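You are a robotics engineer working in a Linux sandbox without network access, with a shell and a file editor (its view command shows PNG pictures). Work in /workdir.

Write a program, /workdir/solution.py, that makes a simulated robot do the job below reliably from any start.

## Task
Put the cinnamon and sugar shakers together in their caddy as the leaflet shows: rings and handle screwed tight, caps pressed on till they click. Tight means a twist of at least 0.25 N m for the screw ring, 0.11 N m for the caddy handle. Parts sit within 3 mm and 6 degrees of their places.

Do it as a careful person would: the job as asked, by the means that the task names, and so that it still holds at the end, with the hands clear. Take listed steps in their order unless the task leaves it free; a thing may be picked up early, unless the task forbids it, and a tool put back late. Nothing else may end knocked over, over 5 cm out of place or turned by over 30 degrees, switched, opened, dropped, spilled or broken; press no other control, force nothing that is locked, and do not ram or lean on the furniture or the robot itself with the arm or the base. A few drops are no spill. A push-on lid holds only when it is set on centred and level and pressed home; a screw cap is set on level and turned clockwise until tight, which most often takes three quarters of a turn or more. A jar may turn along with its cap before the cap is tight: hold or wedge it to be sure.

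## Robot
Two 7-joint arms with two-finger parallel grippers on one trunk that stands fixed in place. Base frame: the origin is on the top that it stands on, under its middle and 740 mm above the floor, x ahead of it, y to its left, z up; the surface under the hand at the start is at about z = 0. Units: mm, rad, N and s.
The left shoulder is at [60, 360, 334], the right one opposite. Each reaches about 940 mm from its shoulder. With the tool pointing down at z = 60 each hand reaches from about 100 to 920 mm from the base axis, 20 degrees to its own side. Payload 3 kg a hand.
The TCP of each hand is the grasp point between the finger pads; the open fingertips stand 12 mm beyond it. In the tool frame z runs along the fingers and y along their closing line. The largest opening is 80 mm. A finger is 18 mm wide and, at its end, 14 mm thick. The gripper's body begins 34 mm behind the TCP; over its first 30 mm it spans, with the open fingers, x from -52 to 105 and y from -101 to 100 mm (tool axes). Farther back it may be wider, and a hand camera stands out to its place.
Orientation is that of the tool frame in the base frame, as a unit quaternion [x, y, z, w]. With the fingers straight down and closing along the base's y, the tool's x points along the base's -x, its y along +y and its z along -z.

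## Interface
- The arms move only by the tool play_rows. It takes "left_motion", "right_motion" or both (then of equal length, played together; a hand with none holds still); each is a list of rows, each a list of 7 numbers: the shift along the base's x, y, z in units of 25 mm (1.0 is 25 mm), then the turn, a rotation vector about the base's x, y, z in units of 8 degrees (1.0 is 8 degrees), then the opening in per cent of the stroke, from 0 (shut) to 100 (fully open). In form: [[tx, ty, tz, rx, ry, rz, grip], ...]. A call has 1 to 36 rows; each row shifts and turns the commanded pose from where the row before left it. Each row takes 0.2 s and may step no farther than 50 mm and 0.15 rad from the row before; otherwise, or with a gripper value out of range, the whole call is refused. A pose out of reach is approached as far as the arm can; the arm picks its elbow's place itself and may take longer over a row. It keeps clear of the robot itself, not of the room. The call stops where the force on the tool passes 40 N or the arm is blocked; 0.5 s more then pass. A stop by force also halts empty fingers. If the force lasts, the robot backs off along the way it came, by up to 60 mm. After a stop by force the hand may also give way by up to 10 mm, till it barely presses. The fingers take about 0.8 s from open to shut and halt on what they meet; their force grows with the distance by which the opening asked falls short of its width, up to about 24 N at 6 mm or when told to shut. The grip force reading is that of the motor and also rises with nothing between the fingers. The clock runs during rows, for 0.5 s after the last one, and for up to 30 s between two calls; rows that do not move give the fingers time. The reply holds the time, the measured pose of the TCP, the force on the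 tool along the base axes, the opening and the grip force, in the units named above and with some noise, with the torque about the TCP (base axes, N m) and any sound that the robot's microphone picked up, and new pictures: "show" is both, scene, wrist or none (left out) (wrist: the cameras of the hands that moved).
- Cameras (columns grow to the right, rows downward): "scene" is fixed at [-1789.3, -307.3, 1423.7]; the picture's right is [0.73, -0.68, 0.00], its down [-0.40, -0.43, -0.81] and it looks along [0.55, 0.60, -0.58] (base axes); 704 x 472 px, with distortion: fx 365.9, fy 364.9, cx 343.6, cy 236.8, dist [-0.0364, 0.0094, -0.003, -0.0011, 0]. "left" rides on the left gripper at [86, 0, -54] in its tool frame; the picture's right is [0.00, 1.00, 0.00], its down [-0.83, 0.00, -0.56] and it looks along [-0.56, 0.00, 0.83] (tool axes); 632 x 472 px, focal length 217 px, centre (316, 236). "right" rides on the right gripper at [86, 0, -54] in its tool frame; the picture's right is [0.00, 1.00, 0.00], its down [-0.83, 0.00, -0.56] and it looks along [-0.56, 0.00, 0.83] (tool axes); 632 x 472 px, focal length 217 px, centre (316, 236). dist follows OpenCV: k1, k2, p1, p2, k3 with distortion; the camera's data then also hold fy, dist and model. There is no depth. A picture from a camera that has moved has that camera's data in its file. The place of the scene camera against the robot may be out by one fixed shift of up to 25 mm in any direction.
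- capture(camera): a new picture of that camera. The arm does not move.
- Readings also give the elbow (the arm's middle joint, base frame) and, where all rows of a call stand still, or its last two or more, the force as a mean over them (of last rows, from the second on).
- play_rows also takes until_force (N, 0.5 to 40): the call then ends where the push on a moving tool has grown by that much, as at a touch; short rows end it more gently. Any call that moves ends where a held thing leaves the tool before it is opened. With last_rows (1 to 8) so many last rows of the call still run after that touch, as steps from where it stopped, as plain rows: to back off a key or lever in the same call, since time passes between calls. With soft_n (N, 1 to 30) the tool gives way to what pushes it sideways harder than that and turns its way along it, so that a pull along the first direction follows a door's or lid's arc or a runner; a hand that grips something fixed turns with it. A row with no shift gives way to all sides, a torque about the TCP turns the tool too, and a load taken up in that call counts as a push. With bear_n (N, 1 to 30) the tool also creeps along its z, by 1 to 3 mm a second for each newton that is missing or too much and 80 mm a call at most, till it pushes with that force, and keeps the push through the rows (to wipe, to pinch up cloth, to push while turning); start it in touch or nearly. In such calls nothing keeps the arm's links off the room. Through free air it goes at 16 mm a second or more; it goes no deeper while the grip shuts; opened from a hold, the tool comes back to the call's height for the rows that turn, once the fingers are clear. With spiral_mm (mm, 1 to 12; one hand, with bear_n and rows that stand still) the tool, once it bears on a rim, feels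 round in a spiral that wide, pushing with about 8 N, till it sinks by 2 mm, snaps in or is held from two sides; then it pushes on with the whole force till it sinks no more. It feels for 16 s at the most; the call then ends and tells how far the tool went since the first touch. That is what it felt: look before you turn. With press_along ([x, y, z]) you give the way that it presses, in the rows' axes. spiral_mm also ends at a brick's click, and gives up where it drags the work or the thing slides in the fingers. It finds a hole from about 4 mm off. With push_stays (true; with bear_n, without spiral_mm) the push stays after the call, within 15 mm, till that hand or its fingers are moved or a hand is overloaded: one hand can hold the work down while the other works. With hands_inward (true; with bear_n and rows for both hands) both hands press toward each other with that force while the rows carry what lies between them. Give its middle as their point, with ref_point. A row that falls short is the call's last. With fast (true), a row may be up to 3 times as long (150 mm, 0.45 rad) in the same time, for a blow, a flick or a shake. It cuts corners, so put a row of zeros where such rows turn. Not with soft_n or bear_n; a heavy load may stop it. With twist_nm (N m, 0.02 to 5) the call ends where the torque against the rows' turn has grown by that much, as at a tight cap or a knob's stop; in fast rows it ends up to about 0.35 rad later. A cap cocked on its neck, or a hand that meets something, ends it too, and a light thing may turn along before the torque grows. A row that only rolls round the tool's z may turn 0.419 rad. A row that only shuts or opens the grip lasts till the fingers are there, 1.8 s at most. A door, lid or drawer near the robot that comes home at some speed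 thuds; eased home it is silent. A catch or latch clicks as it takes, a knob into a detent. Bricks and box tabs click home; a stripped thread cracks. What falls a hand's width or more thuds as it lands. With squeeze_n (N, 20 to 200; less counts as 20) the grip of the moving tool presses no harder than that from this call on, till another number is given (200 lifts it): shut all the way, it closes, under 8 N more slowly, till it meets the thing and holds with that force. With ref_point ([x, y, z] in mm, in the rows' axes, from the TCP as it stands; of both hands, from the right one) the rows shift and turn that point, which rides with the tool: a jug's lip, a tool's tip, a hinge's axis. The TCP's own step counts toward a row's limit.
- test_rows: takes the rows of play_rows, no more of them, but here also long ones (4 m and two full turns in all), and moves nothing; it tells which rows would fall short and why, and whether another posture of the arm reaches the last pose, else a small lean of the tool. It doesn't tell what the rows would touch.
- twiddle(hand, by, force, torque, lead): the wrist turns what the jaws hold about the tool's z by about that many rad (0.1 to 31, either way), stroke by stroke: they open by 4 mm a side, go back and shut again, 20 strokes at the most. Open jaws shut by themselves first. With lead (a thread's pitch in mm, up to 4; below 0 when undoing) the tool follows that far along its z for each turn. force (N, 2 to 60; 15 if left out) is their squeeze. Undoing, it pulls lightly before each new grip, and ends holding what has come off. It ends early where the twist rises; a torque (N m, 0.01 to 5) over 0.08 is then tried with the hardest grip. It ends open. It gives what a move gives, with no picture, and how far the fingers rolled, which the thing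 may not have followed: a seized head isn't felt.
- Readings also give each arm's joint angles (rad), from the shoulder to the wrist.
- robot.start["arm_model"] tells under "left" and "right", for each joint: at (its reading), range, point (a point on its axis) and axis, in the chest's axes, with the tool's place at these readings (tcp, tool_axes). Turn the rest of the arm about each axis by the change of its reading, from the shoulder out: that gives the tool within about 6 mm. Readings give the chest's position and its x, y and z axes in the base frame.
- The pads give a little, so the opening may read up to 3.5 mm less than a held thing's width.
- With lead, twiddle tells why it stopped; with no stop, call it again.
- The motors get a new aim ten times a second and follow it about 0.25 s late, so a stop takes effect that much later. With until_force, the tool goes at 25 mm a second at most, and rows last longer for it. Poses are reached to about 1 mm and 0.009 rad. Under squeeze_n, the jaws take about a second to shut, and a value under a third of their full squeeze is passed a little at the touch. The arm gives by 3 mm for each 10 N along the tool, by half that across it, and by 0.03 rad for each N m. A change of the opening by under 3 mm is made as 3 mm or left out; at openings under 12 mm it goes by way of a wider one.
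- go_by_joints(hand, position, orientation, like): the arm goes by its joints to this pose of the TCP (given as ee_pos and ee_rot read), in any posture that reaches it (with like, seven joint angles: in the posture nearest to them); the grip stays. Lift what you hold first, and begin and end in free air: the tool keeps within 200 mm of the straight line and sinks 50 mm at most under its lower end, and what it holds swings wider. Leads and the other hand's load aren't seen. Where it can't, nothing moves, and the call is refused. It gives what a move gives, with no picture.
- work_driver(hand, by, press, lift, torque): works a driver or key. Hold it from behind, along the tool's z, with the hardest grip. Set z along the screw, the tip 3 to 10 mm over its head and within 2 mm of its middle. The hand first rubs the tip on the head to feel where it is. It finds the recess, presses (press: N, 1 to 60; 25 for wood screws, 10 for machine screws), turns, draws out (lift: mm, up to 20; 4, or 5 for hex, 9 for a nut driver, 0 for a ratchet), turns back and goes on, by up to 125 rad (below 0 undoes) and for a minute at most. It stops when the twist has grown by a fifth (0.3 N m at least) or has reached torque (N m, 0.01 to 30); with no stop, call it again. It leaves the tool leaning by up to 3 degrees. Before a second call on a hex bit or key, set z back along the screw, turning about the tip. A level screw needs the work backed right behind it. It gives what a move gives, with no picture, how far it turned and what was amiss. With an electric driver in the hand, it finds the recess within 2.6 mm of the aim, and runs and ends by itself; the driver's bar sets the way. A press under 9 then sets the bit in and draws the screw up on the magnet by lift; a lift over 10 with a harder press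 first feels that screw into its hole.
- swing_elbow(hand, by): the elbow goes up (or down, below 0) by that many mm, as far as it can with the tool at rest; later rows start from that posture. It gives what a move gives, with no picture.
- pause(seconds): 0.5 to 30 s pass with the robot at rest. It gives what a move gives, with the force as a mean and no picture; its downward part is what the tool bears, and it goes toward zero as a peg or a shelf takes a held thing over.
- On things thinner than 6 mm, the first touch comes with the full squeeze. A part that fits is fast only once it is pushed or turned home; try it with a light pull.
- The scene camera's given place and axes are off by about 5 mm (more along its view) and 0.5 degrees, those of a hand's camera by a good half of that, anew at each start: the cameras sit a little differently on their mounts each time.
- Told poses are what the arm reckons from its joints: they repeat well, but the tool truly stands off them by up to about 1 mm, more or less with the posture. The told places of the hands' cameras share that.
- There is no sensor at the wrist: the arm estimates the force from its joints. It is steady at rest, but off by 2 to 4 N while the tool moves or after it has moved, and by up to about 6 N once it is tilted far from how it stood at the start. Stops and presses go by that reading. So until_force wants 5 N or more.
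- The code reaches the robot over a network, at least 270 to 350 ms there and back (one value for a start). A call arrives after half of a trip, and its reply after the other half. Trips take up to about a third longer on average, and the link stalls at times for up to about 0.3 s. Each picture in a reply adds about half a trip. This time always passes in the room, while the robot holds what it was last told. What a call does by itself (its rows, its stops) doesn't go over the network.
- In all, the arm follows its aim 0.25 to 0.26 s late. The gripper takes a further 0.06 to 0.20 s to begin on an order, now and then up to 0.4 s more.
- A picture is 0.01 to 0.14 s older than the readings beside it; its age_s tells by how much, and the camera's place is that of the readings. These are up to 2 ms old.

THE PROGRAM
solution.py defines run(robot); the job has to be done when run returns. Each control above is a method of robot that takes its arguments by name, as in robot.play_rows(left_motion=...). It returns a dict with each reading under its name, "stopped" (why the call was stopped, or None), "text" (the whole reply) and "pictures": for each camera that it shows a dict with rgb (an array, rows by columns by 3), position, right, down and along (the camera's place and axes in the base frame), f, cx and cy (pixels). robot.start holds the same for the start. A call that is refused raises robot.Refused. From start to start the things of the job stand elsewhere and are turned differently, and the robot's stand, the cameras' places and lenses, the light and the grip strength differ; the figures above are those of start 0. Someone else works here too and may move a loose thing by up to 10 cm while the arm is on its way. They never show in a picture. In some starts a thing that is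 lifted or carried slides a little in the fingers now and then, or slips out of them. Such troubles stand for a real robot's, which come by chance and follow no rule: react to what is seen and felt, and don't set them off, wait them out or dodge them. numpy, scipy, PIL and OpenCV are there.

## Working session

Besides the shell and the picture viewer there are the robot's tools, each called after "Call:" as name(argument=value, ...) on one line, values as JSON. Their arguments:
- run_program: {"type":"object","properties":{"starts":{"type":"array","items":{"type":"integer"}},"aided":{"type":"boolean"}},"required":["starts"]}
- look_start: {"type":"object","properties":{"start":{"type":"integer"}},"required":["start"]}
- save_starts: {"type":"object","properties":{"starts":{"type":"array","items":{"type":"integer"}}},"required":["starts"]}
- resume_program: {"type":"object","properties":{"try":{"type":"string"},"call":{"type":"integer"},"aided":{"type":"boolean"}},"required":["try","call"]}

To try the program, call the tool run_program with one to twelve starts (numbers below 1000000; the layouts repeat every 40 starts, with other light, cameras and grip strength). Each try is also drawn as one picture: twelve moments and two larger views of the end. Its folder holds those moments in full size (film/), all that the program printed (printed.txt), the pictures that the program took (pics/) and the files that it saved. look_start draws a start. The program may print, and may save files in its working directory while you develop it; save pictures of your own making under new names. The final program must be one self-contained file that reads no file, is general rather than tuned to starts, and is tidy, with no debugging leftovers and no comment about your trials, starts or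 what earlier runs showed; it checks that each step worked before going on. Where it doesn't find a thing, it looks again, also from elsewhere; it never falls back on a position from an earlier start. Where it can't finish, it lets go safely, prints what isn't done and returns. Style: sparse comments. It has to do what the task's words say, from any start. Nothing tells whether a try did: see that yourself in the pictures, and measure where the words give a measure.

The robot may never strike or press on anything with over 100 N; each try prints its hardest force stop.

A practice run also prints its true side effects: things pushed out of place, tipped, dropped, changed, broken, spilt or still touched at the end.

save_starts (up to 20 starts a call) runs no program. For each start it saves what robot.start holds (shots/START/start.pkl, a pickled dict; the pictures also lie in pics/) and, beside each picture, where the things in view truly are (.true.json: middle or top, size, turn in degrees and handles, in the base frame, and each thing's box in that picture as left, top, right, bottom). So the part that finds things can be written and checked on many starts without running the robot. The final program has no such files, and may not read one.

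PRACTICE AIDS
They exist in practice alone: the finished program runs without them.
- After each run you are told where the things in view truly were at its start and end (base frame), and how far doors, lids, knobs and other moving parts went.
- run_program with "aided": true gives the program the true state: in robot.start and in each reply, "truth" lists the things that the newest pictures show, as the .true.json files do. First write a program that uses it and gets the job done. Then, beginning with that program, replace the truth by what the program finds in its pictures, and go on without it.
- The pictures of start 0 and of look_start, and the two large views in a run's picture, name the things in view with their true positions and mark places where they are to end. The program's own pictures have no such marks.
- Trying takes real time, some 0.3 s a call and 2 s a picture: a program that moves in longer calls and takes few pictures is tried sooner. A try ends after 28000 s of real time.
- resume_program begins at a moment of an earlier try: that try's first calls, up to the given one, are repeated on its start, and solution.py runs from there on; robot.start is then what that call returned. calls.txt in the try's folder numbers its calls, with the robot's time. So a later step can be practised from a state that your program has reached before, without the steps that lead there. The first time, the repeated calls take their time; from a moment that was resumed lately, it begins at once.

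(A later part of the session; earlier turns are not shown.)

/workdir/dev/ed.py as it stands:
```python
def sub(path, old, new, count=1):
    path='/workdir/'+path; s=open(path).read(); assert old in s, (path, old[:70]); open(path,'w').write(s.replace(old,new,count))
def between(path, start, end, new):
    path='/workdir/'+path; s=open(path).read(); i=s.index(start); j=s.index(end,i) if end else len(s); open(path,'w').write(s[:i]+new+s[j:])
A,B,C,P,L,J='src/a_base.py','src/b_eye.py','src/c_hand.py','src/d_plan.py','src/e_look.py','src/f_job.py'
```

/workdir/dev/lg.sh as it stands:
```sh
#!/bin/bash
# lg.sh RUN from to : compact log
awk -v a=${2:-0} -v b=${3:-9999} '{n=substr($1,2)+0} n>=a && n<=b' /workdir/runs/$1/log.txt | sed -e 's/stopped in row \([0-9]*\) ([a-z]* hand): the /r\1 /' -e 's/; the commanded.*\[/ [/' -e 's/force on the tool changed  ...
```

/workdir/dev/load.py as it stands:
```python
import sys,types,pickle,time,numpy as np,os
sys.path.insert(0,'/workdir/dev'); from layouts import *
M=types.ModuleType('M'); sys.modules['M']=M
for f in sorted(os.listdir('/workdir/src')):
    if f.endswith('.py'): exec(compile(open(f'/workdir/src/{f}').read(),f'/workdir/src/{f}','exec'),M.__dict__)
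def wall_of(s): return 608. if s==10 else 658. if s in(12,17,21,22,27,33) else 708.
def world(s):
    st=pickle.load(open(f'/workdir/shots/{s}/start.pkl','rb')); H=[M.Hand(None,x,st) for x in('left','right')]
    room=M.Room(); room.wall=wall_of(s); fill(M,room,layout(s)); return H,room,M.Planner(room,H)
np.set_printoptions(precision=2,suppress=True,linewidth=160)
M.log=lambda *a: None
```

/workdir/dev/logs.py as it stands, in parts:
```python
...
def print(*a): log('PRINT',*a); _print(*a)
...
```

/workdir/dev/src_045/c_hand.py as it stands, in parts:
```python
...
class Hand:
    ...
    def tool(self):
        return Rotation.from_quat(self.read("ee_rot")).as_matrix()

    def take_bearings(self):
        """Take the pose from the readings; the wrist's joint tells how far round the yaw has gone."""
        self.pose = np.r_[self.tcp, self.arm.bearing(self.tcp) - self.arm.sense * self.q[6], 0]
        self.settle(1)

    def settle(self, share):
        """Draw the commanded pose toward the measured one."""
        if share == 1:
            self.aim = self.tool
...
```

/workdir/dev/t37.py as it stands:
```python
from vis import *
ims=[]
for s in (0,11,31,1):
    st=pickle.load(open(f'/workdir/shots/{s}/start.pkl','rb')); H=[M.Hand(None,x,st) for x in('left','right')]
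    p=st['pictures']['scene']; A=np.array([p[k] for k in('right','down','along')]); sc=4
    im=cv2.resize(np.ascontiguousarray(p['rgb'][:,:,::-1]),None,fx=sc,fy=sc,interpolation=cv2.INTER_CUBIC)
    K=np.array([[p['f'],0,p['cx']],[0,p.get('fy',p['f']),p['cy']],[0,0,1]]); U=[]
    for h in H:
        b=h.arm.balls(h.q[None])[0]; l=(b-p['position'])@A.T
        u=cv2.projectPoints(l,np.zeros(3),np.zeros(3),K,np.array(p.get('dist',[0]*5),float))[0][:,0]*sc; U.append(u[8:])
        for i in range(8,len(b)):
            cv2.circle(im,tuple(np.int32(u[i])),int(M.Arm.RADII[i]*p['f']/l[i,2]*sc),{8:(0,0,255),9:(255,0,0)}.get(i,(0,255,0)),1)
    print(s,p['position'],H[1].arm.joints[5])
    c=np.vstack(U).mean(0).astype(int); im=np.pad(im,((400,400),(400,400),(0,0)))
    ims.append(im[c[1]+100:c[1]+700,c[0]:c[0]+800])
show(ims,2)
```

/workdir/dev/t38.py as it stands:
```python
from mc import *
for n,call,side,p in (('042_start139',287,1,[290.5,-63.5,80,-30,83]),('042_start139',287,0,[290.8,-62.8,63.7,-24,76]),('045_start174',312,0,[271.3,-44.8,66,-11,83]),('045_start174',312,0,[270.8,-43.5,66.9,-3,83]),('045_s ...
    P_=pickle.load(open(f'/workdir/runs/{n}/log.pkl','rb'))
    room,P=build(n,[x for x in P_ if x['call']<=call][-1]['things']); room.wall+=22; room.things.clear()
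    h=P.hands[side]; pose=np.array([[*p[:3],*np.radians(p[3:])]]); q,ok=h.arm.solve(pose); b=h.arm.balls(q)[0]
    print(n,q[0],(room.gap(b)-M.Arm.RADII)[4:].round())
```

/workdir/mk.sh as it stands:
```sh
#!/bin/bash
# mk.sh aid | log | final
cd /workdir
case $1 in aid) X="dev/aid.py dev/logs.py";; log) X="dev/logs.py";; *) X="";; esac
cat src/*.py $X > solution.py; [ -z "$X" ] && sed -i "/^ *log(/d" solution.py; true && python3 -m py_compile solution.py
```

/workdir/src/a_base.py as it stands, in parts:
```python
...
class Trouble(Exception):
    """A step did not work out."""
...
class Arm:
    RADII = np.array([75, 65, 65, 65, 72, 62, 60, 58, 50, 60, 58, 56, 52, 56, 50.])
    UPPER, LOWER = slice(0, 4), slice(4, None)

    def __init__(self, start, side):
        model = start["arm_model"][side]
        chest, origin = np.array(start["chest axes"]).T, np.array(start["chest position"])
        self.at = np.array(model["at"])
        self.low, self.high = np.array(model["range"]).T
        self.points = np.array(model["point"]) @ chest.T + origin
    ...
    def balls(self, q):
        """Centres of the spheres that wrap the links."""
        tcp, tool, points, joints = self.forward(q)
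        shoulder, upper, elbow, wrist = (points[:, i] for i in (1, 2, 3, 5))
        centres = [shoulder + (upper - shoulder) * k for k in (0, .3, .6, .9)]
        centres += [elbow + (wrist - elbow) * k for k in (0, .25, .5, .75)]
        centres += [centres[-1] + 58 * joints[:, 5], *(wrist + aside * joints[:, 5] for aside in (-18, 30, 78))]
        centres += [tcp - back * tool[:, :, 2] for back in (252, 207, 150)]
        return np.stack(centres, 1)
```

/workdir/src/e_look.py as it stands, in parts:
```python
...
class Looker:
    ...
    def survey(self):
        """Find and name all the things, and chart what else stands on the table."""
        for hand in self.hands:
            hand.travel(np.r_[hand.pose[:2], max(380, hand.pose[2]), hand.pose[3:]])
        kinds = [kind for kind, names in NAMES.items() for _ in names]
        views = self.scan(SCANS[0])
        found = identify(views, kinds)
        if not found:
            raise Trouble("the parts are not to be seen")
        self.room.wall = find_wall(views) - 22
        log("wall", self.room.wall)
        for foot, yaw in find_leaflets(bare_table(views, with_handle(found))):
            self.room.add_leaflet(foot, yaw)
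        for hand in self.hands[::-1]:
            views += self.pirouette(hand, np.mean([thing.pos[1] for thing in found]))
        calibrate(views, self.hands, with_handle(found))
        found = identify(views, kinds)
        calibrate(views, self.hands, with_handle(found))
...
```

View /workdir/pics/b.png

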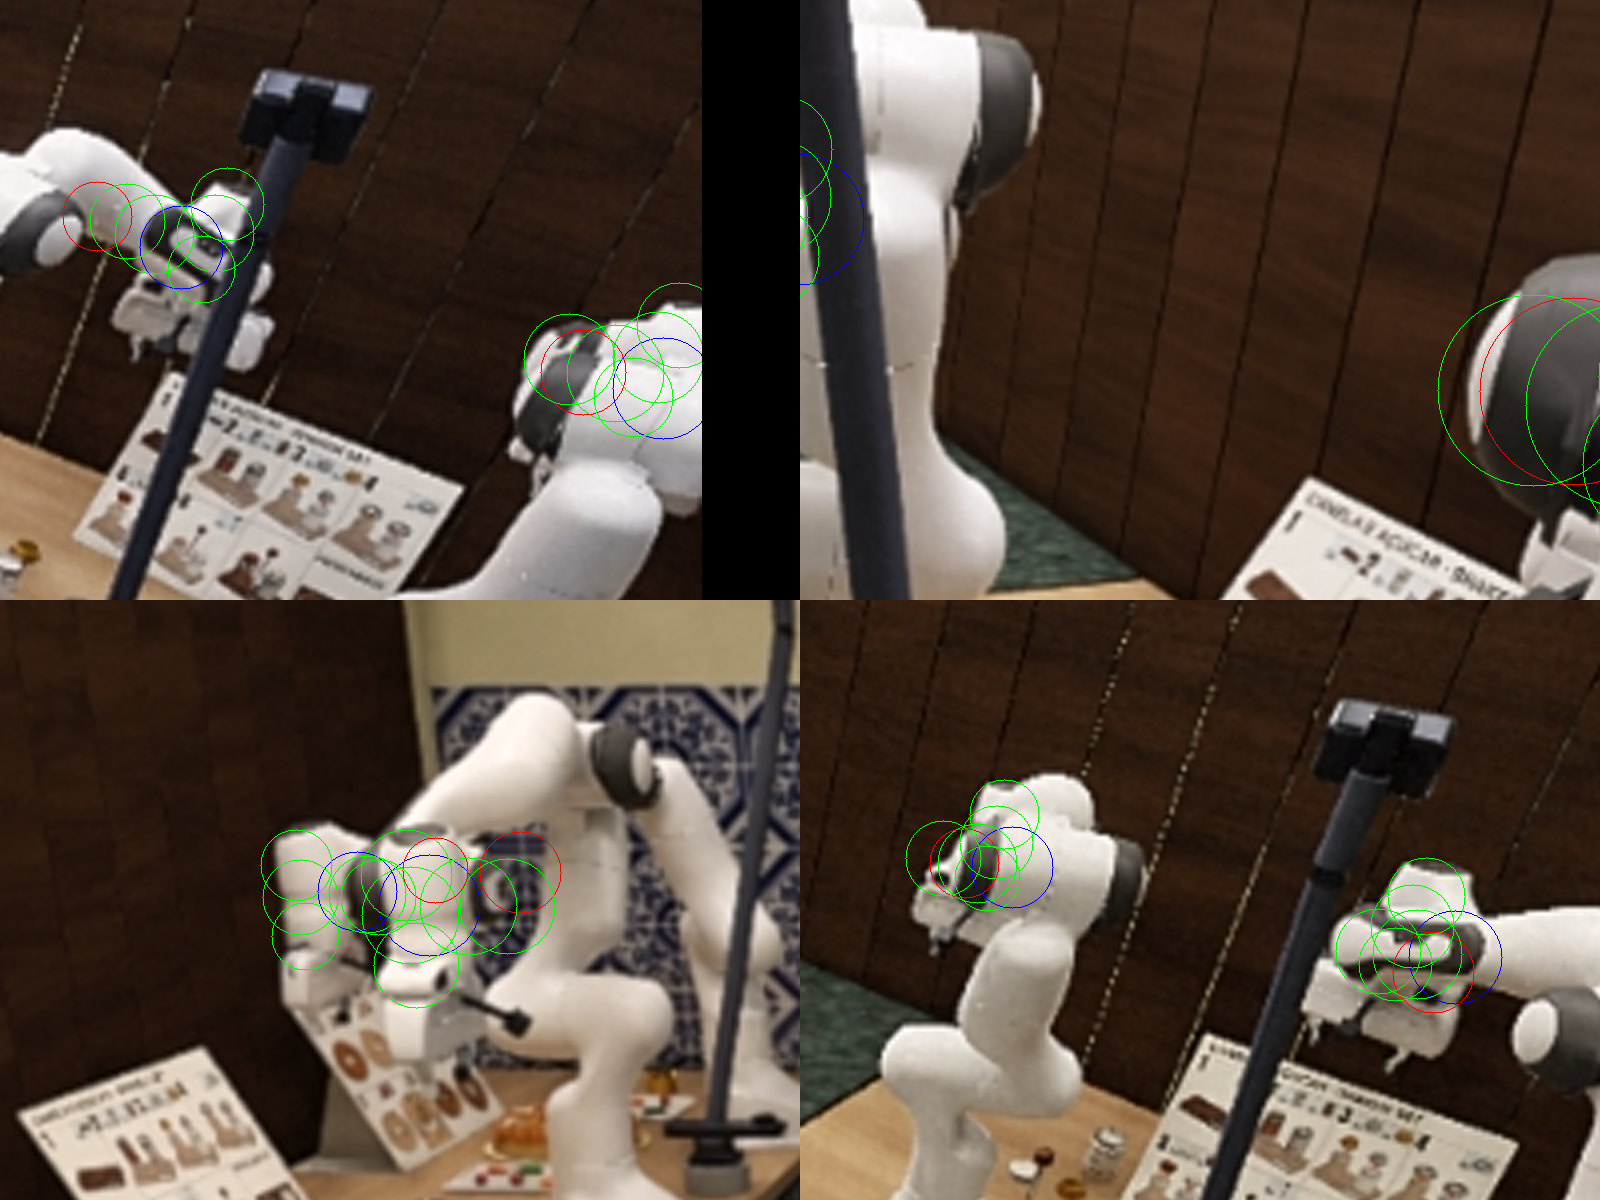

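```bash
cd /workdir/dev && cat > e3.py <<'EOF'
from ed import *
sub(A,"50, 60, 58, 56, 52, 56, 50.])","50, 60, 58, 56, 50, 56, 50.])")
between(A,"        centres += [centres[-1] + 58","        return np.stack(centres, 1)",'''        inward = self.sense * joints[:, 5]
        centres += [centres[-1] + 58 * inward, *(wrist + aside * inward for aside in (-18, 30, 78))]
        centres += [tcp - back * tool[:, :, 2] for back in (248, 207, 150)]
''')
sub(C,'''                self.settle(1)
                return stopped
''','''                self.settle(1)
                if "outside" in stopped and not free:
                    raise Trouble(stopped)
                return stopped
''')
EOF
python3 e3.py; python3 t38.py; python3 t37.py >/dev/null; python3 -c "
from load import *
print([h.arm.sense for h in world(0)[0]])"
```

```text
042_start139 [ 0.46  0.63 -0.02  2.25  0.96  1.61  0.21] [171. 182. 218. 161. 141.  85.  68.  51.  -6.  20.  70.]
042_start139 [0.84 1.   0.02 1.43 0.45 1.96 0.32] [181. 242. 199. 142. 184.  50.  82. 115.  -7.  18.  66.]
045_start174 [0.77 0.94 0.03 1.63 0.62 1.91 0.34] [178. 250. 218. 154. 183.  61.  80.  99.  -8.  24.  82.]
045_start174 [0.73 0.89 0.03 1.73 0.72 1.83 0.35] [177. 240. 219. 158. 179.  66.  79.  92. -10.  22.  81.]
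045_start175 [ 0.62  0.72 -0.01  2.    0.58  1.68  0.22] [172. 209. 221. 160. 172.  72.  82.  92. -13.  16.  70.]
045_start175 [ 0.58  0.71 -0.01  2.07  0.67  1.62  0.23] [172. 202. 222. 163. 167.  76.  80.  83. -13.  15.  69.]
045_start182 [-0.32  0.72  0.01  1.91  0.81  1.8   0.37] [172. 216. 179. 119.  80.  70.  33.  -4.  14.  26.  58.]
045_start182 [ 0.84  0.98  0.22  1.39  0.38  0.25 -0.83] [180. 214. 193. 150. 196.  80. 127. 177.  70.  68.  77.]
[np.float64(-1.0), np.float64(1.0)]
```

View /workdir/pics/b.png

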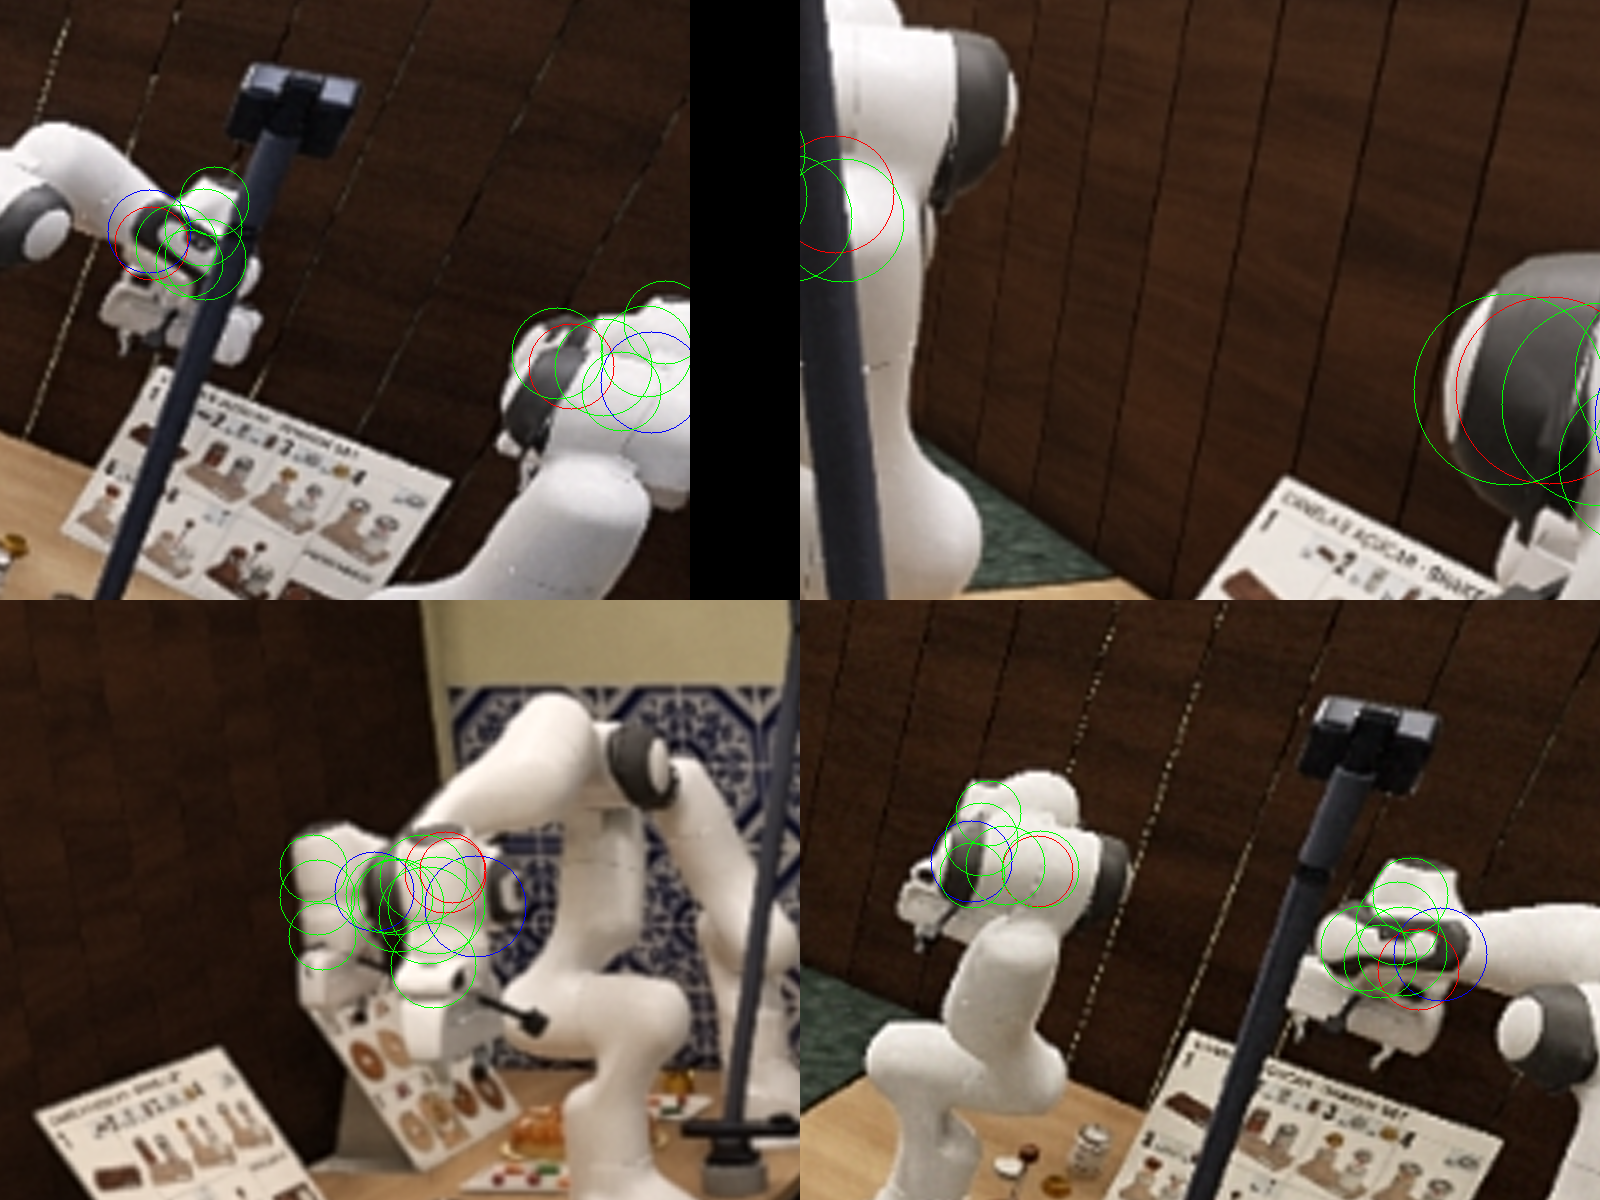

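```bash
cd /workdir/dev && sed -i 's/find_wall(views) - 22/find_wall(views) - 15/' ../src/e_look.py && sed -i 's/608\. if/615. if/;s/658\. if/665. if/;s/else 708\./else 715./' load.py
(timeout 560 python3 t30.py 0 "[10,12,17,21,22,27,33,0,1,2,3,4,5,6,7,8,9,11,13,14]" > /tmp/a0.txt 2>&1 &) ; timeout 560 python3 t30.py 1 "[15,16,18,19,20,23,24,25,26,28,29,30,31,32,34,35,36,37,38,39]" > /tmp/a1.txt 2>&1; sleep 20; cat /tmp/a0.txt /tmp/a1.txt | sed "s/[(),']//g"
```

```text
10 here inf -> [ 320. -140.] 100 0 leaf 369 89 [[11 r 12 r 2] [11 r 13 l 2]] 26
12 here inf -> [ 340. -120.] 40 0 leaf 463 -134 [[7 r 7 r 8 r 6] [6 r 6 r 2]] 15
17 here inf -> [320.  20.] 60 1 leaf 432 -58 [[10 l 11 r 12 l 3] [7 r 7 r 8 r 4]] 25
21 here inf -> [360.  60.] 100 0 leaf 457 -32 [[7 l 7 l 8 r 5] [7 r 7 r 8 r 6]] 11
22 here inf -> [ 280. -100.] 60 1 leaf 435 -76 [[10 r 10 r 2] [9 l 10 l 11 l 3]] 19
27 here inf -> [ 340. -100.] 100 0 leaf 432 162 [[6 l 8 r 9 r 6] [9 r 10 r 12 r 3]] 18
33 here inf -> [340. -20.] 140 0 leaf 461 -71 [[6 l 7 l 8 l 4] [6 l 7 l 10 r 5]] 24
0 here inf -> [400. 100.] 80 0 leaf 477 -25 [[7 r 7 r 8 r 7] [8 r 8 r 8 r 5]] 12
1 here inf -> [340.  20.] 100 1 leaf 413 28 [[8 l 11 l 14 r 3] [11 r 11 l 15 l 3]] 27
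2 here inf -> [360. -60.] 80 0 leaf 479 -60 [[7 l 7 l 8 r 8] [6 r 7 r 8 l 5]] 13
3 here inf -> [ 340. -140.] 40 0 leaf 495 -197 [[7 r 7 r 8 r 8] [5 r 6 r 7 r 4]] 24
4 here inf -> [400.   0.] 120 0 leaf 511 -86 [[7 l 7 l 9 l 4] [6 l 6 l 7 r 8]] 19
5 here inf -> [360. -60.] 80 0 leaf 484 29 [[6 l 7 l 7 r 8] [6 r 7 r 7 l 4]] 14
6 here inf -> [340. -40.] 140 0 leaf 501 -56 [[5 l 6 l 6 l 6] [5 l 6 l 10 l 5]] 15
7 here inf -> [340.  40.] 40 0 leaf 478 -22 [[5 r 6 r 10 r 4] [5 r 6 r 6 r 6]] 11
8 here inf -> [ 320. -100.] 60 0 leaf 500 64 [[6 r 7 r 8 r 7] [6 r 8 l 8 r 7]] 14
9 here inf -> [300.   0.] 40 0 leaf 481 100 [[8 r 10 r 12 r 4] [6 r 6 r 6 r 6]] 19
11 here inf -> [400. 120.] 100 0 leaf 494 339 [[6 r 7 r 10 r 5] [7 r 7 r 8 l 8]] 17
13 here inf -> [380. -80.] 120 0 leaf 493 -106 [[7 l 7 l 8 l 4] [7 l 7 l 8 l 8]] 10
14 here inf -> [ 380. -100.] 100 0 leaf 509 25 [[6 l 7 l 9 r 5] [6 l 7 l 8 l 3]] 12
15 here inf -> [ 360. -100.] 80 0 leaf 506 -105 [[6 l 7 l 7 l 8] [7 l 7 r 8 r 5]] 10
16 here inf -> [ 380. -180.] 80 0 leaf 481 -92 [[6 l 7 l 9 r 5] [7 r 7 l 7 r 6]] 14
18 here inf -> [ 400. -220.] 40 0 leaf 442 159 [[7 r 7 r 8 r 8] [7 r 7 r 7 r 4]] 27
19 here 11.1 -> [340. -20.] 140 0 leaf 485 -28 [[5 l 6 l 7 l 7] [6 l 7 l 9 l 8]] 17
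20 here inf -> [320. -60.] 60 0 leaf 458 90 [[7 r 10 r 10 r 6] [7 r 8 r 8 r 8]] 21
23 here inf -> [300. -80.] 60 0 leaf 498 -162 [[7 r 8 r 10 r 7] [8 l 9 l 11 l 3]] 16
24 here inf -> [400.  40.] 100 0 leaf 493 -56 [[7 l 7 l 8 r 8] [6 r 7 l 7 r 8]] 9
25 here 12.1 -> [ 340. -100.] 60 0 leaf 484 29 [[9 l 9 r 9 r 7] [6 r 6 r 7 r 8]] 19
26 here inf -> [420. -80.] 100 0 leaf 502 289 [[6 l 6 l 7 l 8] [7 l 7 l 7 l 8]] 8
28 here inf -> [340. -20.] 140 0 leaf 492 -112 [[5 l 6 l 7 l 7] [6 l 7 l 9 l 8]] 13
29 here inf -> [ 380. -120.] 80 0 leaf 521 -94 [[6 l 7 l 7 l 8] [6 r 6 l 6 r 8]] 7
30 here inf -> [320.   0.] 40 1 leaf 499 -79 [[8 r 8 r 12 r 5] [5 r 6 r 7 r 5]] 26
31 here inf -> [280. 180.] 120 0 leaf 526 -280 [[9 l 10 l 12 r 3] [8 l 9 l 9 l 5]] 40
32 here inf -> [380. -60.] 80 0 leaf 511 45 [[6 l 7 l 7 l 8] [6 r 6 l 7 r 8]] 21
34 here inf -> [320. -40.] 60 0 leaf 485 44 [[7 r 8 r 10 r 7] [6 r 8 r 9 l 5]] 16
35 here inf -> [ 340. -100.] 40 0 leaf 493 -31 [[7 r 7 r 8 r 8] [6 r 6 r 6 r 5]] 10
36 here inf -> [400.  20.] 100 0 leaf 500 -99 [[8 l 8 l 8 l 8] [7 r 7 r 7 l 8]] 22
37 here 11.8 -> [320. -40.] 60 0 leaf 520 37 [[6 r 7 r 8 r 8] [6 r 8 r 9 l 5]] 23
38 here inf -> [320.  20.] 120 0 leaf 500 -166 [[6 l 8 l 10 r 5] [7 l 7 l 7 l 6]] 15
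39 here inf -> [320.  20.] 140 0 leaf 485 59 [[5 l 6 l 7 l 6] [7 l 7 l 9 l 6]] 8
```

```bash
cd /workdir/dev && cat t26.py; timeout 570 python3 t26.py 2>&1 | tail -30
```

```text
from mc import *
import sys
for s in range(40):
    H,room,P=world(s); out=[]
    for t in room.things.values():
        if t.kind is M.HOLDER: continue
        B=P.without([x for x in P.loose() if x is not t])
        if any(B.takes(h,t,tl,1) for tl in B.tilts for h in H): continue
        T=B.thorough(); o=[(h.side,round(np.degrees(tl)),len(k)) for tl in T.tilts for h in H for k in [T.takes(h,t,tl,1)] if k]
        out.append((t.name,t.pos[:2].tolist(),[round(M.norm((t.pos-h.arm.base)[:2])) for h in H],o))
    if out: print(s,out,flush=True)
1 [('brown cap', [99.0, 39.0], [323, 401], [])]
6 [('ring 1', [140.0, -252.0], [617, 134], [('left', -22, 11), ('left', 45, 8), ('right', 45, 17)])]
10 [('white cap', [75.0, 214.0], [147, 574], [('right', -22, 2), ('left', 45, 3)])]
12 [('caddy', [159.0, 4.0], [369, 377], [])]
15 [('white cap', [180.0, 239.0], [171, 611], [('right', -12, 7)])]
16 [('ring 1', [131.0, -453.0], [816, 117], [])]
17 [('ring 2', [21.0, 160.0], [204, 522], [('right', 30, 1), ('left', 38, 2), ('right', 38, 4), ('left', 45, 4), ('right', 45, 4)])]
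20 [('sugar shaker', [64.0, 234.0], [126, 594], [('left', 60, 3), ('left', 75, 1)])]
```

```bash
cd /workdir && ./mk.sh log
```

```text
(no output)
```

Call:
run_program(starts=[184,185,186,187,188,189,190,191,192,193], aided=true)

```text
start 184: the program ran to its end; ended at 1147 s after 508 calls; force stops 0; side effects: none; picture: runs/046_start184/film.png
truly, at the start (base frame, mm): shaker caddy middle [330.0, 46.0, 19.0], turned -173.0 degrees; cinnamon shaker middle [249.0, -191.0, 41.0], turned 174.0 degrees; gold sieve middle [210.0, 212.0, 12.0], turned 127.0 degrees; sugar shaker middle [289.0, 163.0, 41.0], turned 9.0 degrees; silver sieve middle [189.0, -21.0, 12.0], turned 43.0 degrees; brown cap middle [336.0, -217.0, 8.0], turned 45.0 degrees; screw ring middle [336.0, -65.0, 7.0], turned 60.0 degrees; white cap middle [489.0, 207.0, 8.0], turned -2.0 degrees; caddy handle middle [302.0, 259.0, 77.0], turned 103.0 degrees; leaflet middle [590.0, -51.0, 133.0], turned -95.0 degrees; handle holder middle [302.0, 259.0, 15.0], turned -77.0 degrees
truly, at the end (base frame, mm): shaker caddy middle [398.0, 41.0, 19.0], turned 97.0 degrees; cinnamon shaker middle [404.0, -2.0, 49.0], turned 47.0 degrees; sugar shaker middle [392.0, 84.0, 49.0], turned 162.0 degrees; silver sieve middle [392.0, 84.0, 95.0], turned -119.0 degrees; screw ring middle [404.0, -2.0, 86.0], turned -127.0 degrees; brown cap middle [405.0, -3.0, 103.0], turned 61.0 degrees; screw ring middle [392.0, 84.0, 86.0], turned 89.0 degrees; white cap middle [392.0, 84.0, 103.0], turned -7.0 degrees; caddy handle middle [398.0, 41.0, 98.0], turned 49.0 degrees; fruit dish middle [317.0, -1030.0, 6.0], turned -90.0 degrees; candied orange middle [319.0, -1064.0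, 12.0], turned 21.0 degrees
Trying again with the first ring: it slipped out of the fingers
The shakers stand assembled in their caddy.

start 185: the program ran to its end; ended at 1030 s after 439 calls; force stops 0; side effects: none; picture: runs/046_start185/film.png
truly, at the start (base frame, mm): shaker caddy middle [298.0, 11.0, 19.0], turned -100.0 degrees; cinnamon shaker middle [329.0, -326.0, 41.0], turned -125.0 degrees; gold sieve middle [131.0, 5.0, 12.0], turned 39.0 degrees; silver sieve middle [93.0, -131.0, 12.0], turned -108.0 degrees; screw ring middle [419.0, 18.0, 7.0], turned 31.0 degrees; brown cap middle [184.0, 198.0, 8.0], turned 82.0 degrees; screw ring middle [401.0, 169.0, 7.0], turned -22.0 degrees; white cap middle [366.0, 290.0, 8.0], turned 24.0 degrees; caddy handle middle [286.0, 298.0, 77.0], turned 54.0 degrees; leaflet middle [581.0, 29.0, 133.0], turned -90.0 degrees; handle holder middle [286.0, 298.0, 15.0], turned -126.0 degrees
truly, at the end (base frame, mm): shaker caddy middle [341.0, -37.0, 19.0], turned -47.0 degrees; cinnamon shaker middle [311.0, -4.0, 49.0], turned 166.0 degrees; gold sieve middle [311.0, -5.0, 95.0], turned -140.0 degrees; sugar shaker middle [371.0, -69.0, 49.0], turned 89.0 degrees; silver sieve middle [371.0, -69.0, 95.0], turned 136.0 degrees; screw ring middle [311.0, -4.0, 86.0], turned 83.0 degrees; brown cap middle [311.0, -5.0, 103.0], turned 99.0 degrees; screw ring middle [371.0, -69.0, 86.0], turned 14.0 degrees; white cap middle [371.0, -69.0, 103.0], turned -4.0 degrees; caddy handle middle [341.0, -37.0, 98.0], turned 40.0 degrees; fruit dish middle [317.0, -980.0, 6.0], turned -90.0 degrees; candied orange middle [319.0, -1014.0, 12.0], turned 21.0 degrees
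The shakers stand assembled in their caddy.

start 186: the program ran to its end; ended at 973 s after 418 calls; force stops 0; side effects: none; picture: runs/046_start186/film.png
truly, at the start (base frame, mm): shaker caddy middle [86.0, 143.0, 19.0], turned 103.0 degrees; cinnamon shaker middle [260.0, 122.0, 41.0], turned -108.0 degrees; gold sieve middle [438.0, 510.0, 12.0], turned 30.0 degrees; sugar shaker middle [399.0, 589.0, 41.0], turned -177.0 degrees; silver sieve middle [285.0, 230.0, 12.0], turned 143.0 degrees; screw ring middle [270.0, 424.0, 7.0], turned -20.0 degrees; brown cap middle [316.0, -12.0, 8.0], turned 85.0 degrees; screw ring middle [438.0, 320.0, 7.0], turned 172.0 degrees; white cap middle [288.0, 325.0, 8.0], turned 144.0 degrees; caddy handle middle [324.0, 622.0, 77.0], turned 108.0 degrees; leaflet middle [599.0, 289.0, 133.0], turned -90.0 degrees; handle holder middle [324.0, 622.0, 15.0], turned -72.0 degrees
truly, at the end (base frame, mm): shaker caddy middle [420.0, -21.0, 19.0], turned 110.0 degrees; cinnamon shaker middle [435.0, -64.0, 49.0], turned 33.0 degrees; sugar shaker middle [406.0, 21.0, 49.0], turned -85.0 degrees; screw ring middle [406.0, 21.0, 86.0], turned -67.0 degrees; brown cap middle [435.0, -64.0, 103.0], turned 112.0 degrees; screw ring middle [435.0, -64.0, 86.0], turned 117.0 degrees; white cap middle [406.0, 21.0, 103.0], turned 79.0 degrees; caddy handle middle [420.0, -21.0, 98.0], turned 8.0 degrees; paper crown middle [302.0, -875.0, 20.0], turned -90.0 degrees; candied orange middle [319.0, -764.0, 12.0], turned 21.0 degrees; fruit dish middle [317.0, -730.0, 6.0], turned -90.0 degrees
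The shakers stand assembled in their caddy.

start 187: the program ran to its end; ended at 877 s after 353 calls; force stops 0; side effects: none; picture: runs/046_start187/film.png
truly, at the start (base frame, mm): shaker caddy middle [165.0, 62.0, 19.0], turned 0.0 degrees; cinnamon shaker middle [343.0, -133.0, 41.0], turned -20.0 degrees; gold sieve middle [356.0, 323.0, 12.0], turned 9.0 degrees; sugar shaker middle [154.0, 172.0, 41.0], turned -171.0 degrees; silver sieve middle [202.0, -170.0, 12.0], turned -69.0 degrees; screw ring middle [330.0, 45.0, 7.0], turned 43.0 degrees; brown cap middle [74.0, -79.0, 8.0], turned 166.0 degrees; screw ring middle [330.0, 236.0, 7.0], turned -26.0 degrees; white cap middle [351.0, 148.0, 8.0], turned 94.0 degrees; caddy handle middle [231.0, 243.0, 77.0], turned 71.0 degrees; leaflet middle [529.0, 161.0, 133.0], turned -89.0 degrees; handle holder middle [231.0, 243.0, 15.0], turned -109.0 degrees
truly, at the end (base frame, mm): shaker caddy middle [423.0, -217.0, 19.0], turned -162.0 degrees; cinnamon shaker middle [466.0, -204.0, 49.0], turned 168.0 degrees; gold sieve middle [466.0, -204.0, 95.0], turned 174.0 degrees; brown cap middle [10.0, -117.0, 8.0], turned 165.0 degrees; screw ring middle [466.0, -204.0, 86.0], turned -72.0 degrees; white cap middle [351.0, 148.0, 8.0], turned 94.0 degrees; caddy handle middle [231.0, 243.0, 77.0], turned 71.0 degrees; fruit dish middle [267.0, -980.0, 6.0], turned -90.0 degrees; candied orange middle [269.0, -1014.0, 12.0], turned 21.0 degrees
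Trying again with the brown cap: the brown cap could not be brought to its place
Trying again with the brown cap: the brown cap could not be brought to its place
Trying again with the brown cap: the brown cap could not be brought to its place
Trying again with the brown cap: the brown cap could not be brought to its place
Trying again with the brown cap: the brown cap could not be brought to its place
Not finished: the brown cap could not be brought to its place

start 188: the program ran to its end; ended at 1033 s after 452 calls; force stops 0; side effects: none; picture: runs/046_start188/film.png
truly, at the start (base frame, mm): shaker caddy middle [272.0, -111.0, 19.0], turned -90.0 degrees; cinnamon shaker middle [423.0, -287.0, 41.0], turned 124.0 degrees; gold sieve middle [292.0, -284.0, 12.0], turned 130.0 degrees; sugar shaker middle [469.0, 217.0, 41.0], turned 122.0 degrees; silver sieve middle [145.0, -205.0, 12.0], turned 51.0 degrees; screw ring middle [446.0, -424.0, 7.0], turned 59.0 degrees; brown cap middle [351.0, -191.0, 8.0], turned -176.0 degrees; screw ring middle [333.0, 119.0, 7.0], turned 38.0 degrees; caddy handle middle [183.0, 202.0, 77.0], turned 66.0 degrees; leaflet middle [589.0, -116.0, 133.0], turned -85.0 degrees; candied cherry middle [373.0, -595.0, 14.0], turned 20.0 degrees; candied cherry middle [317.0, -598.0, 14.0], turned -1.0 degrees; candied orange middle [261.0, -597.0, 12.0], turned 18.0 degrees; fruit dish middle [317.0, -630.0, 6.0], turned -90.0 degrees; candied pumpkin strip middle [319.0, -662.0, 11.0], turned 9.0 degrees; candied orange middle [374.0, -663.0, 12.0], turned -15.0 degrees
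truly, at the end (base frame, mm): shaker caddy middle [339.0, -59.0, 19.0], turned -101.0 degrees; cinnamon shaker middle [347.0, -15.0, 49.0], turned -52.0 degrees; sugar shaker middle [331.0, -102.0, 49.0], turned -100.0 degrees; silver sieve middle [331.0, -102.0, 95.0], turned -124.0 degrees; screw ring middle [347.0, -15.0, 86.0], turned 109.0 degrees; brown cap middle [348.0, -16.0, 103.0], turned -167.0 degrees; screw ring middle [331.0, -102.0, 86.0], turned 8.0 degrees; white cap middle [331.0, -102.0, 103.0], turned 28.0 degrees; caddy handle middle [339.0, -59.0, 98.0], turned 142.0 degrees
Trying again with the sugar shaker: it slipped out of the fingers
The shakers stand assembled in their caddy.

start 189: the program ran to its end; ended at 1135 s after 487 calls; force stops 0; side effects: none; picture: runs/046_start189/film.png
truly, at the start (base frame, mm): shaker caddy middle [336.0, -14.0, 19.0], turned 3.0 degrees; cinnamon shaker middle [382.0, -394.0, 41.0], turned -94.0 degrees; gold sieve middle [295.0, -231.0, 12.0], turned -179.0 degrees; sugar shaker middle [292.0, 101.0, 41.0], turned 26.0 degrees; silver sieve middle [314.0, -313.0, 12.0], turned 144.0 degrees; screw ring middle [275.0, -110.0, 7.0], turned 90.0 degrees; brown cap middle [263.0, -464.0, 8.0], turned 61.0 degrees; white cap middle [194.0, 247.0, 8.0], turned 127.0 degrees; caddy handle middle [421.0, 147.0, 77.0], turned 98.0 degrees; leaflet middle [618.0, -93.0, 133.0], turned -91.0 degrees; candied cherry middle [373.0, -595.0, 14.0], turned 20.0 degrees; candied cherry middle [317.0, -598.0, 14.0], turned -1.0 degrees; candied orange middle [374.0, -663.0, 12.0], turned -15.0 degrees; fruit dish middle [317.0, -630.0, 6.0], turned -90.0 degrees; handle holder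 middle [421.0, 147.0, 15.0], turned -82.0 degrees; candied orange middle [261.0, -597.0, 12.0], turned 18.0 degrees
truly, at the end (base frame, mm): shaker caddy middle [380.0, -118.0, 19.0], turned -119.0 degrees; cinnamon shaker middle [401.0, -79.0, 49.0], turned 113.0 degrees; sugar shaker middle [360.0, -156.0, 49.0], turned 153.0 degrees; screw ring middle [360.0, -156.0, 86.0], turned 54.0 degrees; brown cap middle [401.0, -79.0, 103.0], turned 111.0 degrees; screw ring middle [401.0, -79.0, 86.0], turned 20.0 degrees; white cap middle [360.0, -156.0, 103.0], turned -147.0 degrees; caddy handle middle [380.0, -118.0, 98.0], turned 54.0 degrees
The shakers stand assembled in their caddy.

start 190: the program ran to its end; ended at 1201 s after 528 calls; force stops 0; side effects: none; picture: runs/046_start190/film.png
truly, at the start (base frame, mm): shaker caddy middle [191.0, -6.0, 19.0], turned -141.0 degrees; cinnamon shaker middle [405.0, -319.0, 41.0], turned -8.0 degrees; sugar shaker middle [73.0, 135.0, 41.0], turned -79.0 degrees; silver sieve middle [418.0, -30.0, 12.0], turned 111.0 degrees; screw ring middle [302.0, -152.0, 7.0], turned -129.0 degrees; brown cap middle [426.0, -119.0, 8.0], turned -101.0 degrees; screw ring middle [341.0, -4.0, 7.0], turned 91.0 degrees; white cap middle [288.0, 120.0, 8.0], turned 124.0 degrees; caddy handle middle [419.0, 235.0, 77.0], turned 74.0 degrees; handle holder middle [419.0, 235.0, 15.0], turned -106.0 degrees; leaflet middle [596.0, -77.0, 133.0], turned -93.0 degrees
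truly, at the end (base frame, mm): shaker caddy middle [319.0, 0.0, 19.0], turned -153.0 degrees; cinnamon shaker middle [359.0, 21.0, 49.0], turned 175.0 degrees; gold sieve middle [359.0, 21.0, 95.0], turned 153.0 degrees; sugar shaker middle [281.0, -19.0, 49.0], turned -125.0 degrees; silver sieve middle [281.0, -20.0, 95.0], turned -88.0 degrees; screw ring middle [359.0, 21.0, 86.0], turned -120.0 degrees; brown cap middle [359.0, 21.0, 103.0], turned -94.0 degrees; screw ring middle [281.0, -19.0, 86.0], turned -16.0 degrees; white cap middle [281.0, -20.0, 103.0], turned 101.0 degrees; caddy handle middle [319.0, 0.0, 98.0], turned 58.0 degrees; fruit dish middle [317.0, -1030.0, 6.0], turned -90.0 degrees; candied orange middle [318.0, -1064.0, 12.0], turned 21.0 degrees
Trying again with the caddy: it slipped out of the fingers
Trying again with the caddy: the jaws missed the caddy and stand 12 mm apart
Trying again with the caddy: it slipped out of the fingers
Trying again with the first ring: it slipped out of the fingers
The shakers stand assembled in their caddy.

start 191: the program ran to its end; ended at 2627 s after 1154 calls; force stops 188, the hardest at 545 N; side effects: none; picture: runs/046_start191/film.png
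truly, at the start (base frame, mm): shaker caddy middle [368.0, 363.0, 19.0], turned -143.0 degrees; cinnamon shaker middle [262.0, 612.0, 41.0], turned -152.0 degrees; gold sieve middle [165.0, 720.0, 12.0], turned -119.0 degrees; sugar shaker middle [382.0, 617.0, 41.0], turned -71.0 degrees; silver sieve middle [315.0, 512.0, 12.0], turned 82.0 degrees; screw ring middle [395.0, 156.0, 7.0], turned 21.0 degrees; brown cap middle [181.0, 162.0, 8.0], turned 6.0 degrees; screw ring middle [129.0, 501.0, 7.0], turned -179.0 degrees; white cap middle [272.0, 694.0, 8.0], turned 142.0 degrees; caddy handle middle [377.0, 742.0, 77.0], turned 66.0 degrees; candied cherry middle [373.0, 4.0, 14.0], turned 20.0 degrees; candied orange middle [374.0, -63.0, 12.0], turned -15.0 degrees; fruit dish middle [317.0, -30.0, 6.0], turned -90.0 degrees; handle holder middle [377.0, 742.0, 15.0], turned -114.0 degrees
truly, at the end (base frame, mm): shaker caddy middle [382.0, 180.0, 19.0], turned -85.0 degrees; cinnamon shaker middle [379.0, 224.0, 49.0], turned -52.0 degrees; sugar shaker middle [386.0, 135.0, 49.0], turned 36.0 degrees; screw ring middle [386.0, 135.0, 86.0], turned 18.0 degrees; brown cap middle [379.0, 224.0, 103.0], turned -14.0 degrees; screw ring middle [379.0, 224.0, 86.0], turned 144.0 degrees; white cap middle [386.0, 136.0, 103.0], turned 46.0 degrees; caddy handle middle [382.0, 180.0, 98.0], turned -16.0 degrees; handle holder middle [377.0, 742.0, 15.0], turned -114.0 degrees
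The shakers stand assembled in their caddy.

start 192: the program ran to its end; ended at 1775 s after 692 calls; force stops 0; side effects: none; picture: runs/046_start192/film.png
truly, at the start (base frame, mm): shaker caddy middle [231.0, -17.0, 19.0], turned -154.0 degrees; cinnamon shaker middle [253.0, -132.0, 41.0], turned -83.0 degrees; gold sieve middle [188.0, 138.0, 12.0], turned 91.0 degrees; sugar shaker middle [419.0, 270.0, 41.0], turned 140.0 degrees; silver sieve middle [299.0, 126.0, 12.0], turned -102.0 degrees; screw ring middle [386.0, -206.0, 7.0], turned -45.0 degrees; brown cap middle [213.0, -257.0, 8.0], turned 137.0 degrees; screw ring middle [172.0, 252.0, 7.0], turned -175.0 degrees; white cap middle [450.0, 55.0, 8.0], turned -41.0 degrees; caddy handle middle [328.0, 272.0, 77.0], turned 95.0 degrees; leaflet middle [608.0, 44.0, 133.0], turned -88.0 degrees; handle holder middle [328.0, 272.0, 15.0], turned -85.0 degrees; candied cherry middle [373.0, -496.0, 14.0], turned 20.0 degrees
truly, at the end (base frame, mm): shaker caddy middle [379.0, -60.0, 19.0], turned -102.0 degrees; cinnamon shaker middle [388.0, -17.0, 49.0], turned 112.0 degrees; sugar shaker middle [370.0, -102.0, 49.0], turned -62.0 degrees; screw ring middle [370.0, -102.0, 86.0], turned -48.0 degrees; brown cap middle [389.0, -17.0, 103.0], turned -153.0 degrees; screw ring middle [388.0, -17.0, 86.0], turned -63.0 degrees; white cap middle [370.0, -102.0, 103.0], turned -61.0 degrees; caddy handle middle [379.0, -60.0, 98.0], turned 52.0 degrees; fruit dish middle [317.0, -1030.0, 6.0], turned -90.0 degrees; candied orange middle [318.0, -1064.0, 12.0], turned 21.0 degrees
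Trying again with the first ring: it slipped out of the fingers
Trying again with the first ring: it slipped out of the fingers
Trying again: no hand can get at the handle
The shakers stand assembled in their caddy.

start 193: the program ran to its end; ended at 1122 s after 471 calls; force stops 0; side effects: none; picture: runs/046_start193/film.png
truly, at the start (base frame, mm): shaker caddy middle [256.0, 10.0, 19.0], turned -79.0 degrees; cinnamon shaker middle [280.0, -164.0, 41.0], turned 155.0 degrees; sugar shaker middle [321.0, 189.0, 41.0], turned -174.0 degrees; silver sieve middle [378.0, -152.0, 12.0], turned 8.0 degrees; screw ring middle [210.0, -261.0, 7.0], turned 98.0 degrees; brown cap middle [352.0, -268.0, 8.0], turned 69.0 degrees; screw ring middle [129.0, -63.0, 7.0], turned 12.0 degrees; white cap middle [54.0, 187.0, 8.0], turned 161.0 degrees; caddy handle middle [286.0, 292.0, 77.0], turned 76.0 degrees; leaflet middle [558.0, -73.0, 133.0], turned -87.0 degrees; handle holder middle [286.0, 292.0, 15.0], turned -104.0 degrees; candied orange middle [324.0, -563.0, 12.0], turned -15.0 degrees; fruit dish middle [267.0, -530.0, 6.0], turned -90.0 degrees; candied pumpkin strip middle [269.0, -562.0, 11.0], turned 9.0 degrees; candied orange middle [211.0, -497.0, 12.0], turned 18.0 degrees
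truly, at the end (base frame, mm): shaker caddy middle [379.0, 41.0, 19.0], turned -78.0 degrees; cinnamon shaker middle [371.0, 83.0, 49.0], turned 5.0 degrees; sugar shaker middle [389.0, -2.0, 49.0], turned -10.0 degrees; silver sieve middle [389.0, -2.0, 95.0], turned -162.0 degrees; screw ring middle [371.0, 83.0, 86.0], turned -65.0 degrees; brown cap middle [371.0, 83.0, 103.0], turned 94.0 degrees; screw ring middle [389.0, -2.0, 86.0], turned -21.0 degrees; white cap middle [389.0, -2.0, 103.0], turned 135.0 degrees; caddy handle middle [379.0, 41.0, 98.0], turned 27.0 degrees; leaflet middle [573.0, -780.0, 133.0], turned -90.0 degrees; fruit dish middle [267.0, -1030.0, 6.0], turned -90.0 degrees; candied orange middle [269.0, -1064.0, 12.0], turned 21.0 degrees
The shakers stand assembled in their caddy.
```

```bash
cd /workdir; grep -n "passed\|limit\|exceed" runs/046_start191/log.txt | head -3 | cut -c1-200; n=$(grep -m1 "passed\|limit\|exceed" runs/046_start191/log.txt | sed 's/^\[\([0-9]*\)\].*/\1/'); dev/lg.sh 046_start191 $((n-14)) $((n+14)) 190 | grep -v "pinpoint?" | head -50; grep -E "wall|leaflets" runs/046_start191/log.txt | cut -c1-300; grep -E "TIGHTEN|BRING|PRESS|SCREW|RUN_D" runs/046_start191/log.txt | cut -c1-40 | tr '\n' ';'
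```

```text
1:[5]    go_by_joints right [352.4, -851.5, 420.2] [16.8, 31.3, 0.2] stopped (right hand): the force on the tool passed its limit at 193 N (the readings are from after the stop);  []
2:[9]    go_by_joints right [296.2, -835.8, 461.5] [0.6, 1.5, -0.5] stopped (right hand): the force on the tool passed its limit at 203 N (the readings are from after the stop);  []
3:[14]    go_by_joints right [285.1, -837.4, 426.9] [-1.1, 4.4, 1.1] stopped (right hand): the force on the tool passed its limit at 172 N (the readings are from after the stop);  []
[5] go_by_joints right [352.4, -851.5, 420.2] [16.8, 31.3, 0.2] stopped (right hand): the force on the tool passed its limit at 193 N (the readings are from after the stop); []
[9] go_by_joints right [296.2, -835.8, 461.5] [0.6, 1.5, -0.5] stopped (right hand): the force on the tool passed its limit at 203 N (the readings are from after the stop); []
[14] go_by_joints right [285.1, -837.4, 426.9] [-1.1, 4.4, 1.1] stopped (right hand): the force on the tool passed its limit at 172 N (the readings are from after the stop); []
[19] go_by_joints right [289.5, -847.8, 457.6] [0.7, -1.5, -2.3] stopped (right hand): the force on the tool passed its limit at 270 N (the readings are from after the stop); []
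[75] wall 717.0
[75] leaflets [np.float32(0.80273736), np.float32(0.45776293)]
[139] mounts [array([ 0.32, -0.18, -7.3 ,  0.22,  0.04, -0.21]), array([ 1.69, -0.79, -3.84,  0.28, -0.07, -0.22])] leaflets [[650.81, 474.83, -0.05], [667.0, -280.0, 0.0]]
[139] BRING second ring ;[159] BRING caddy caddy;[176] BRING cinnamon shaker cinnamon sha;[245] BRING sugar shaker sugar shaker;[317] BRING gold sieve gold sieve;[390] BRING silver sieve silver sieve;[461] BRING first ring first ring;[533] RUN_DOWN first ring;[570] BRING second ring second ring;[588] RUN_DOWN second ring;[622] TIGHTEN first ring;[645] TIGHTEN second ring;[769] BRING brown cap brown cap;[790] PRESS brown cap;[803] BRING white cap white cap;[873] PRESS white cap;[940] BRING handle handle;[1020] SCREW_HANDLE handle;
```

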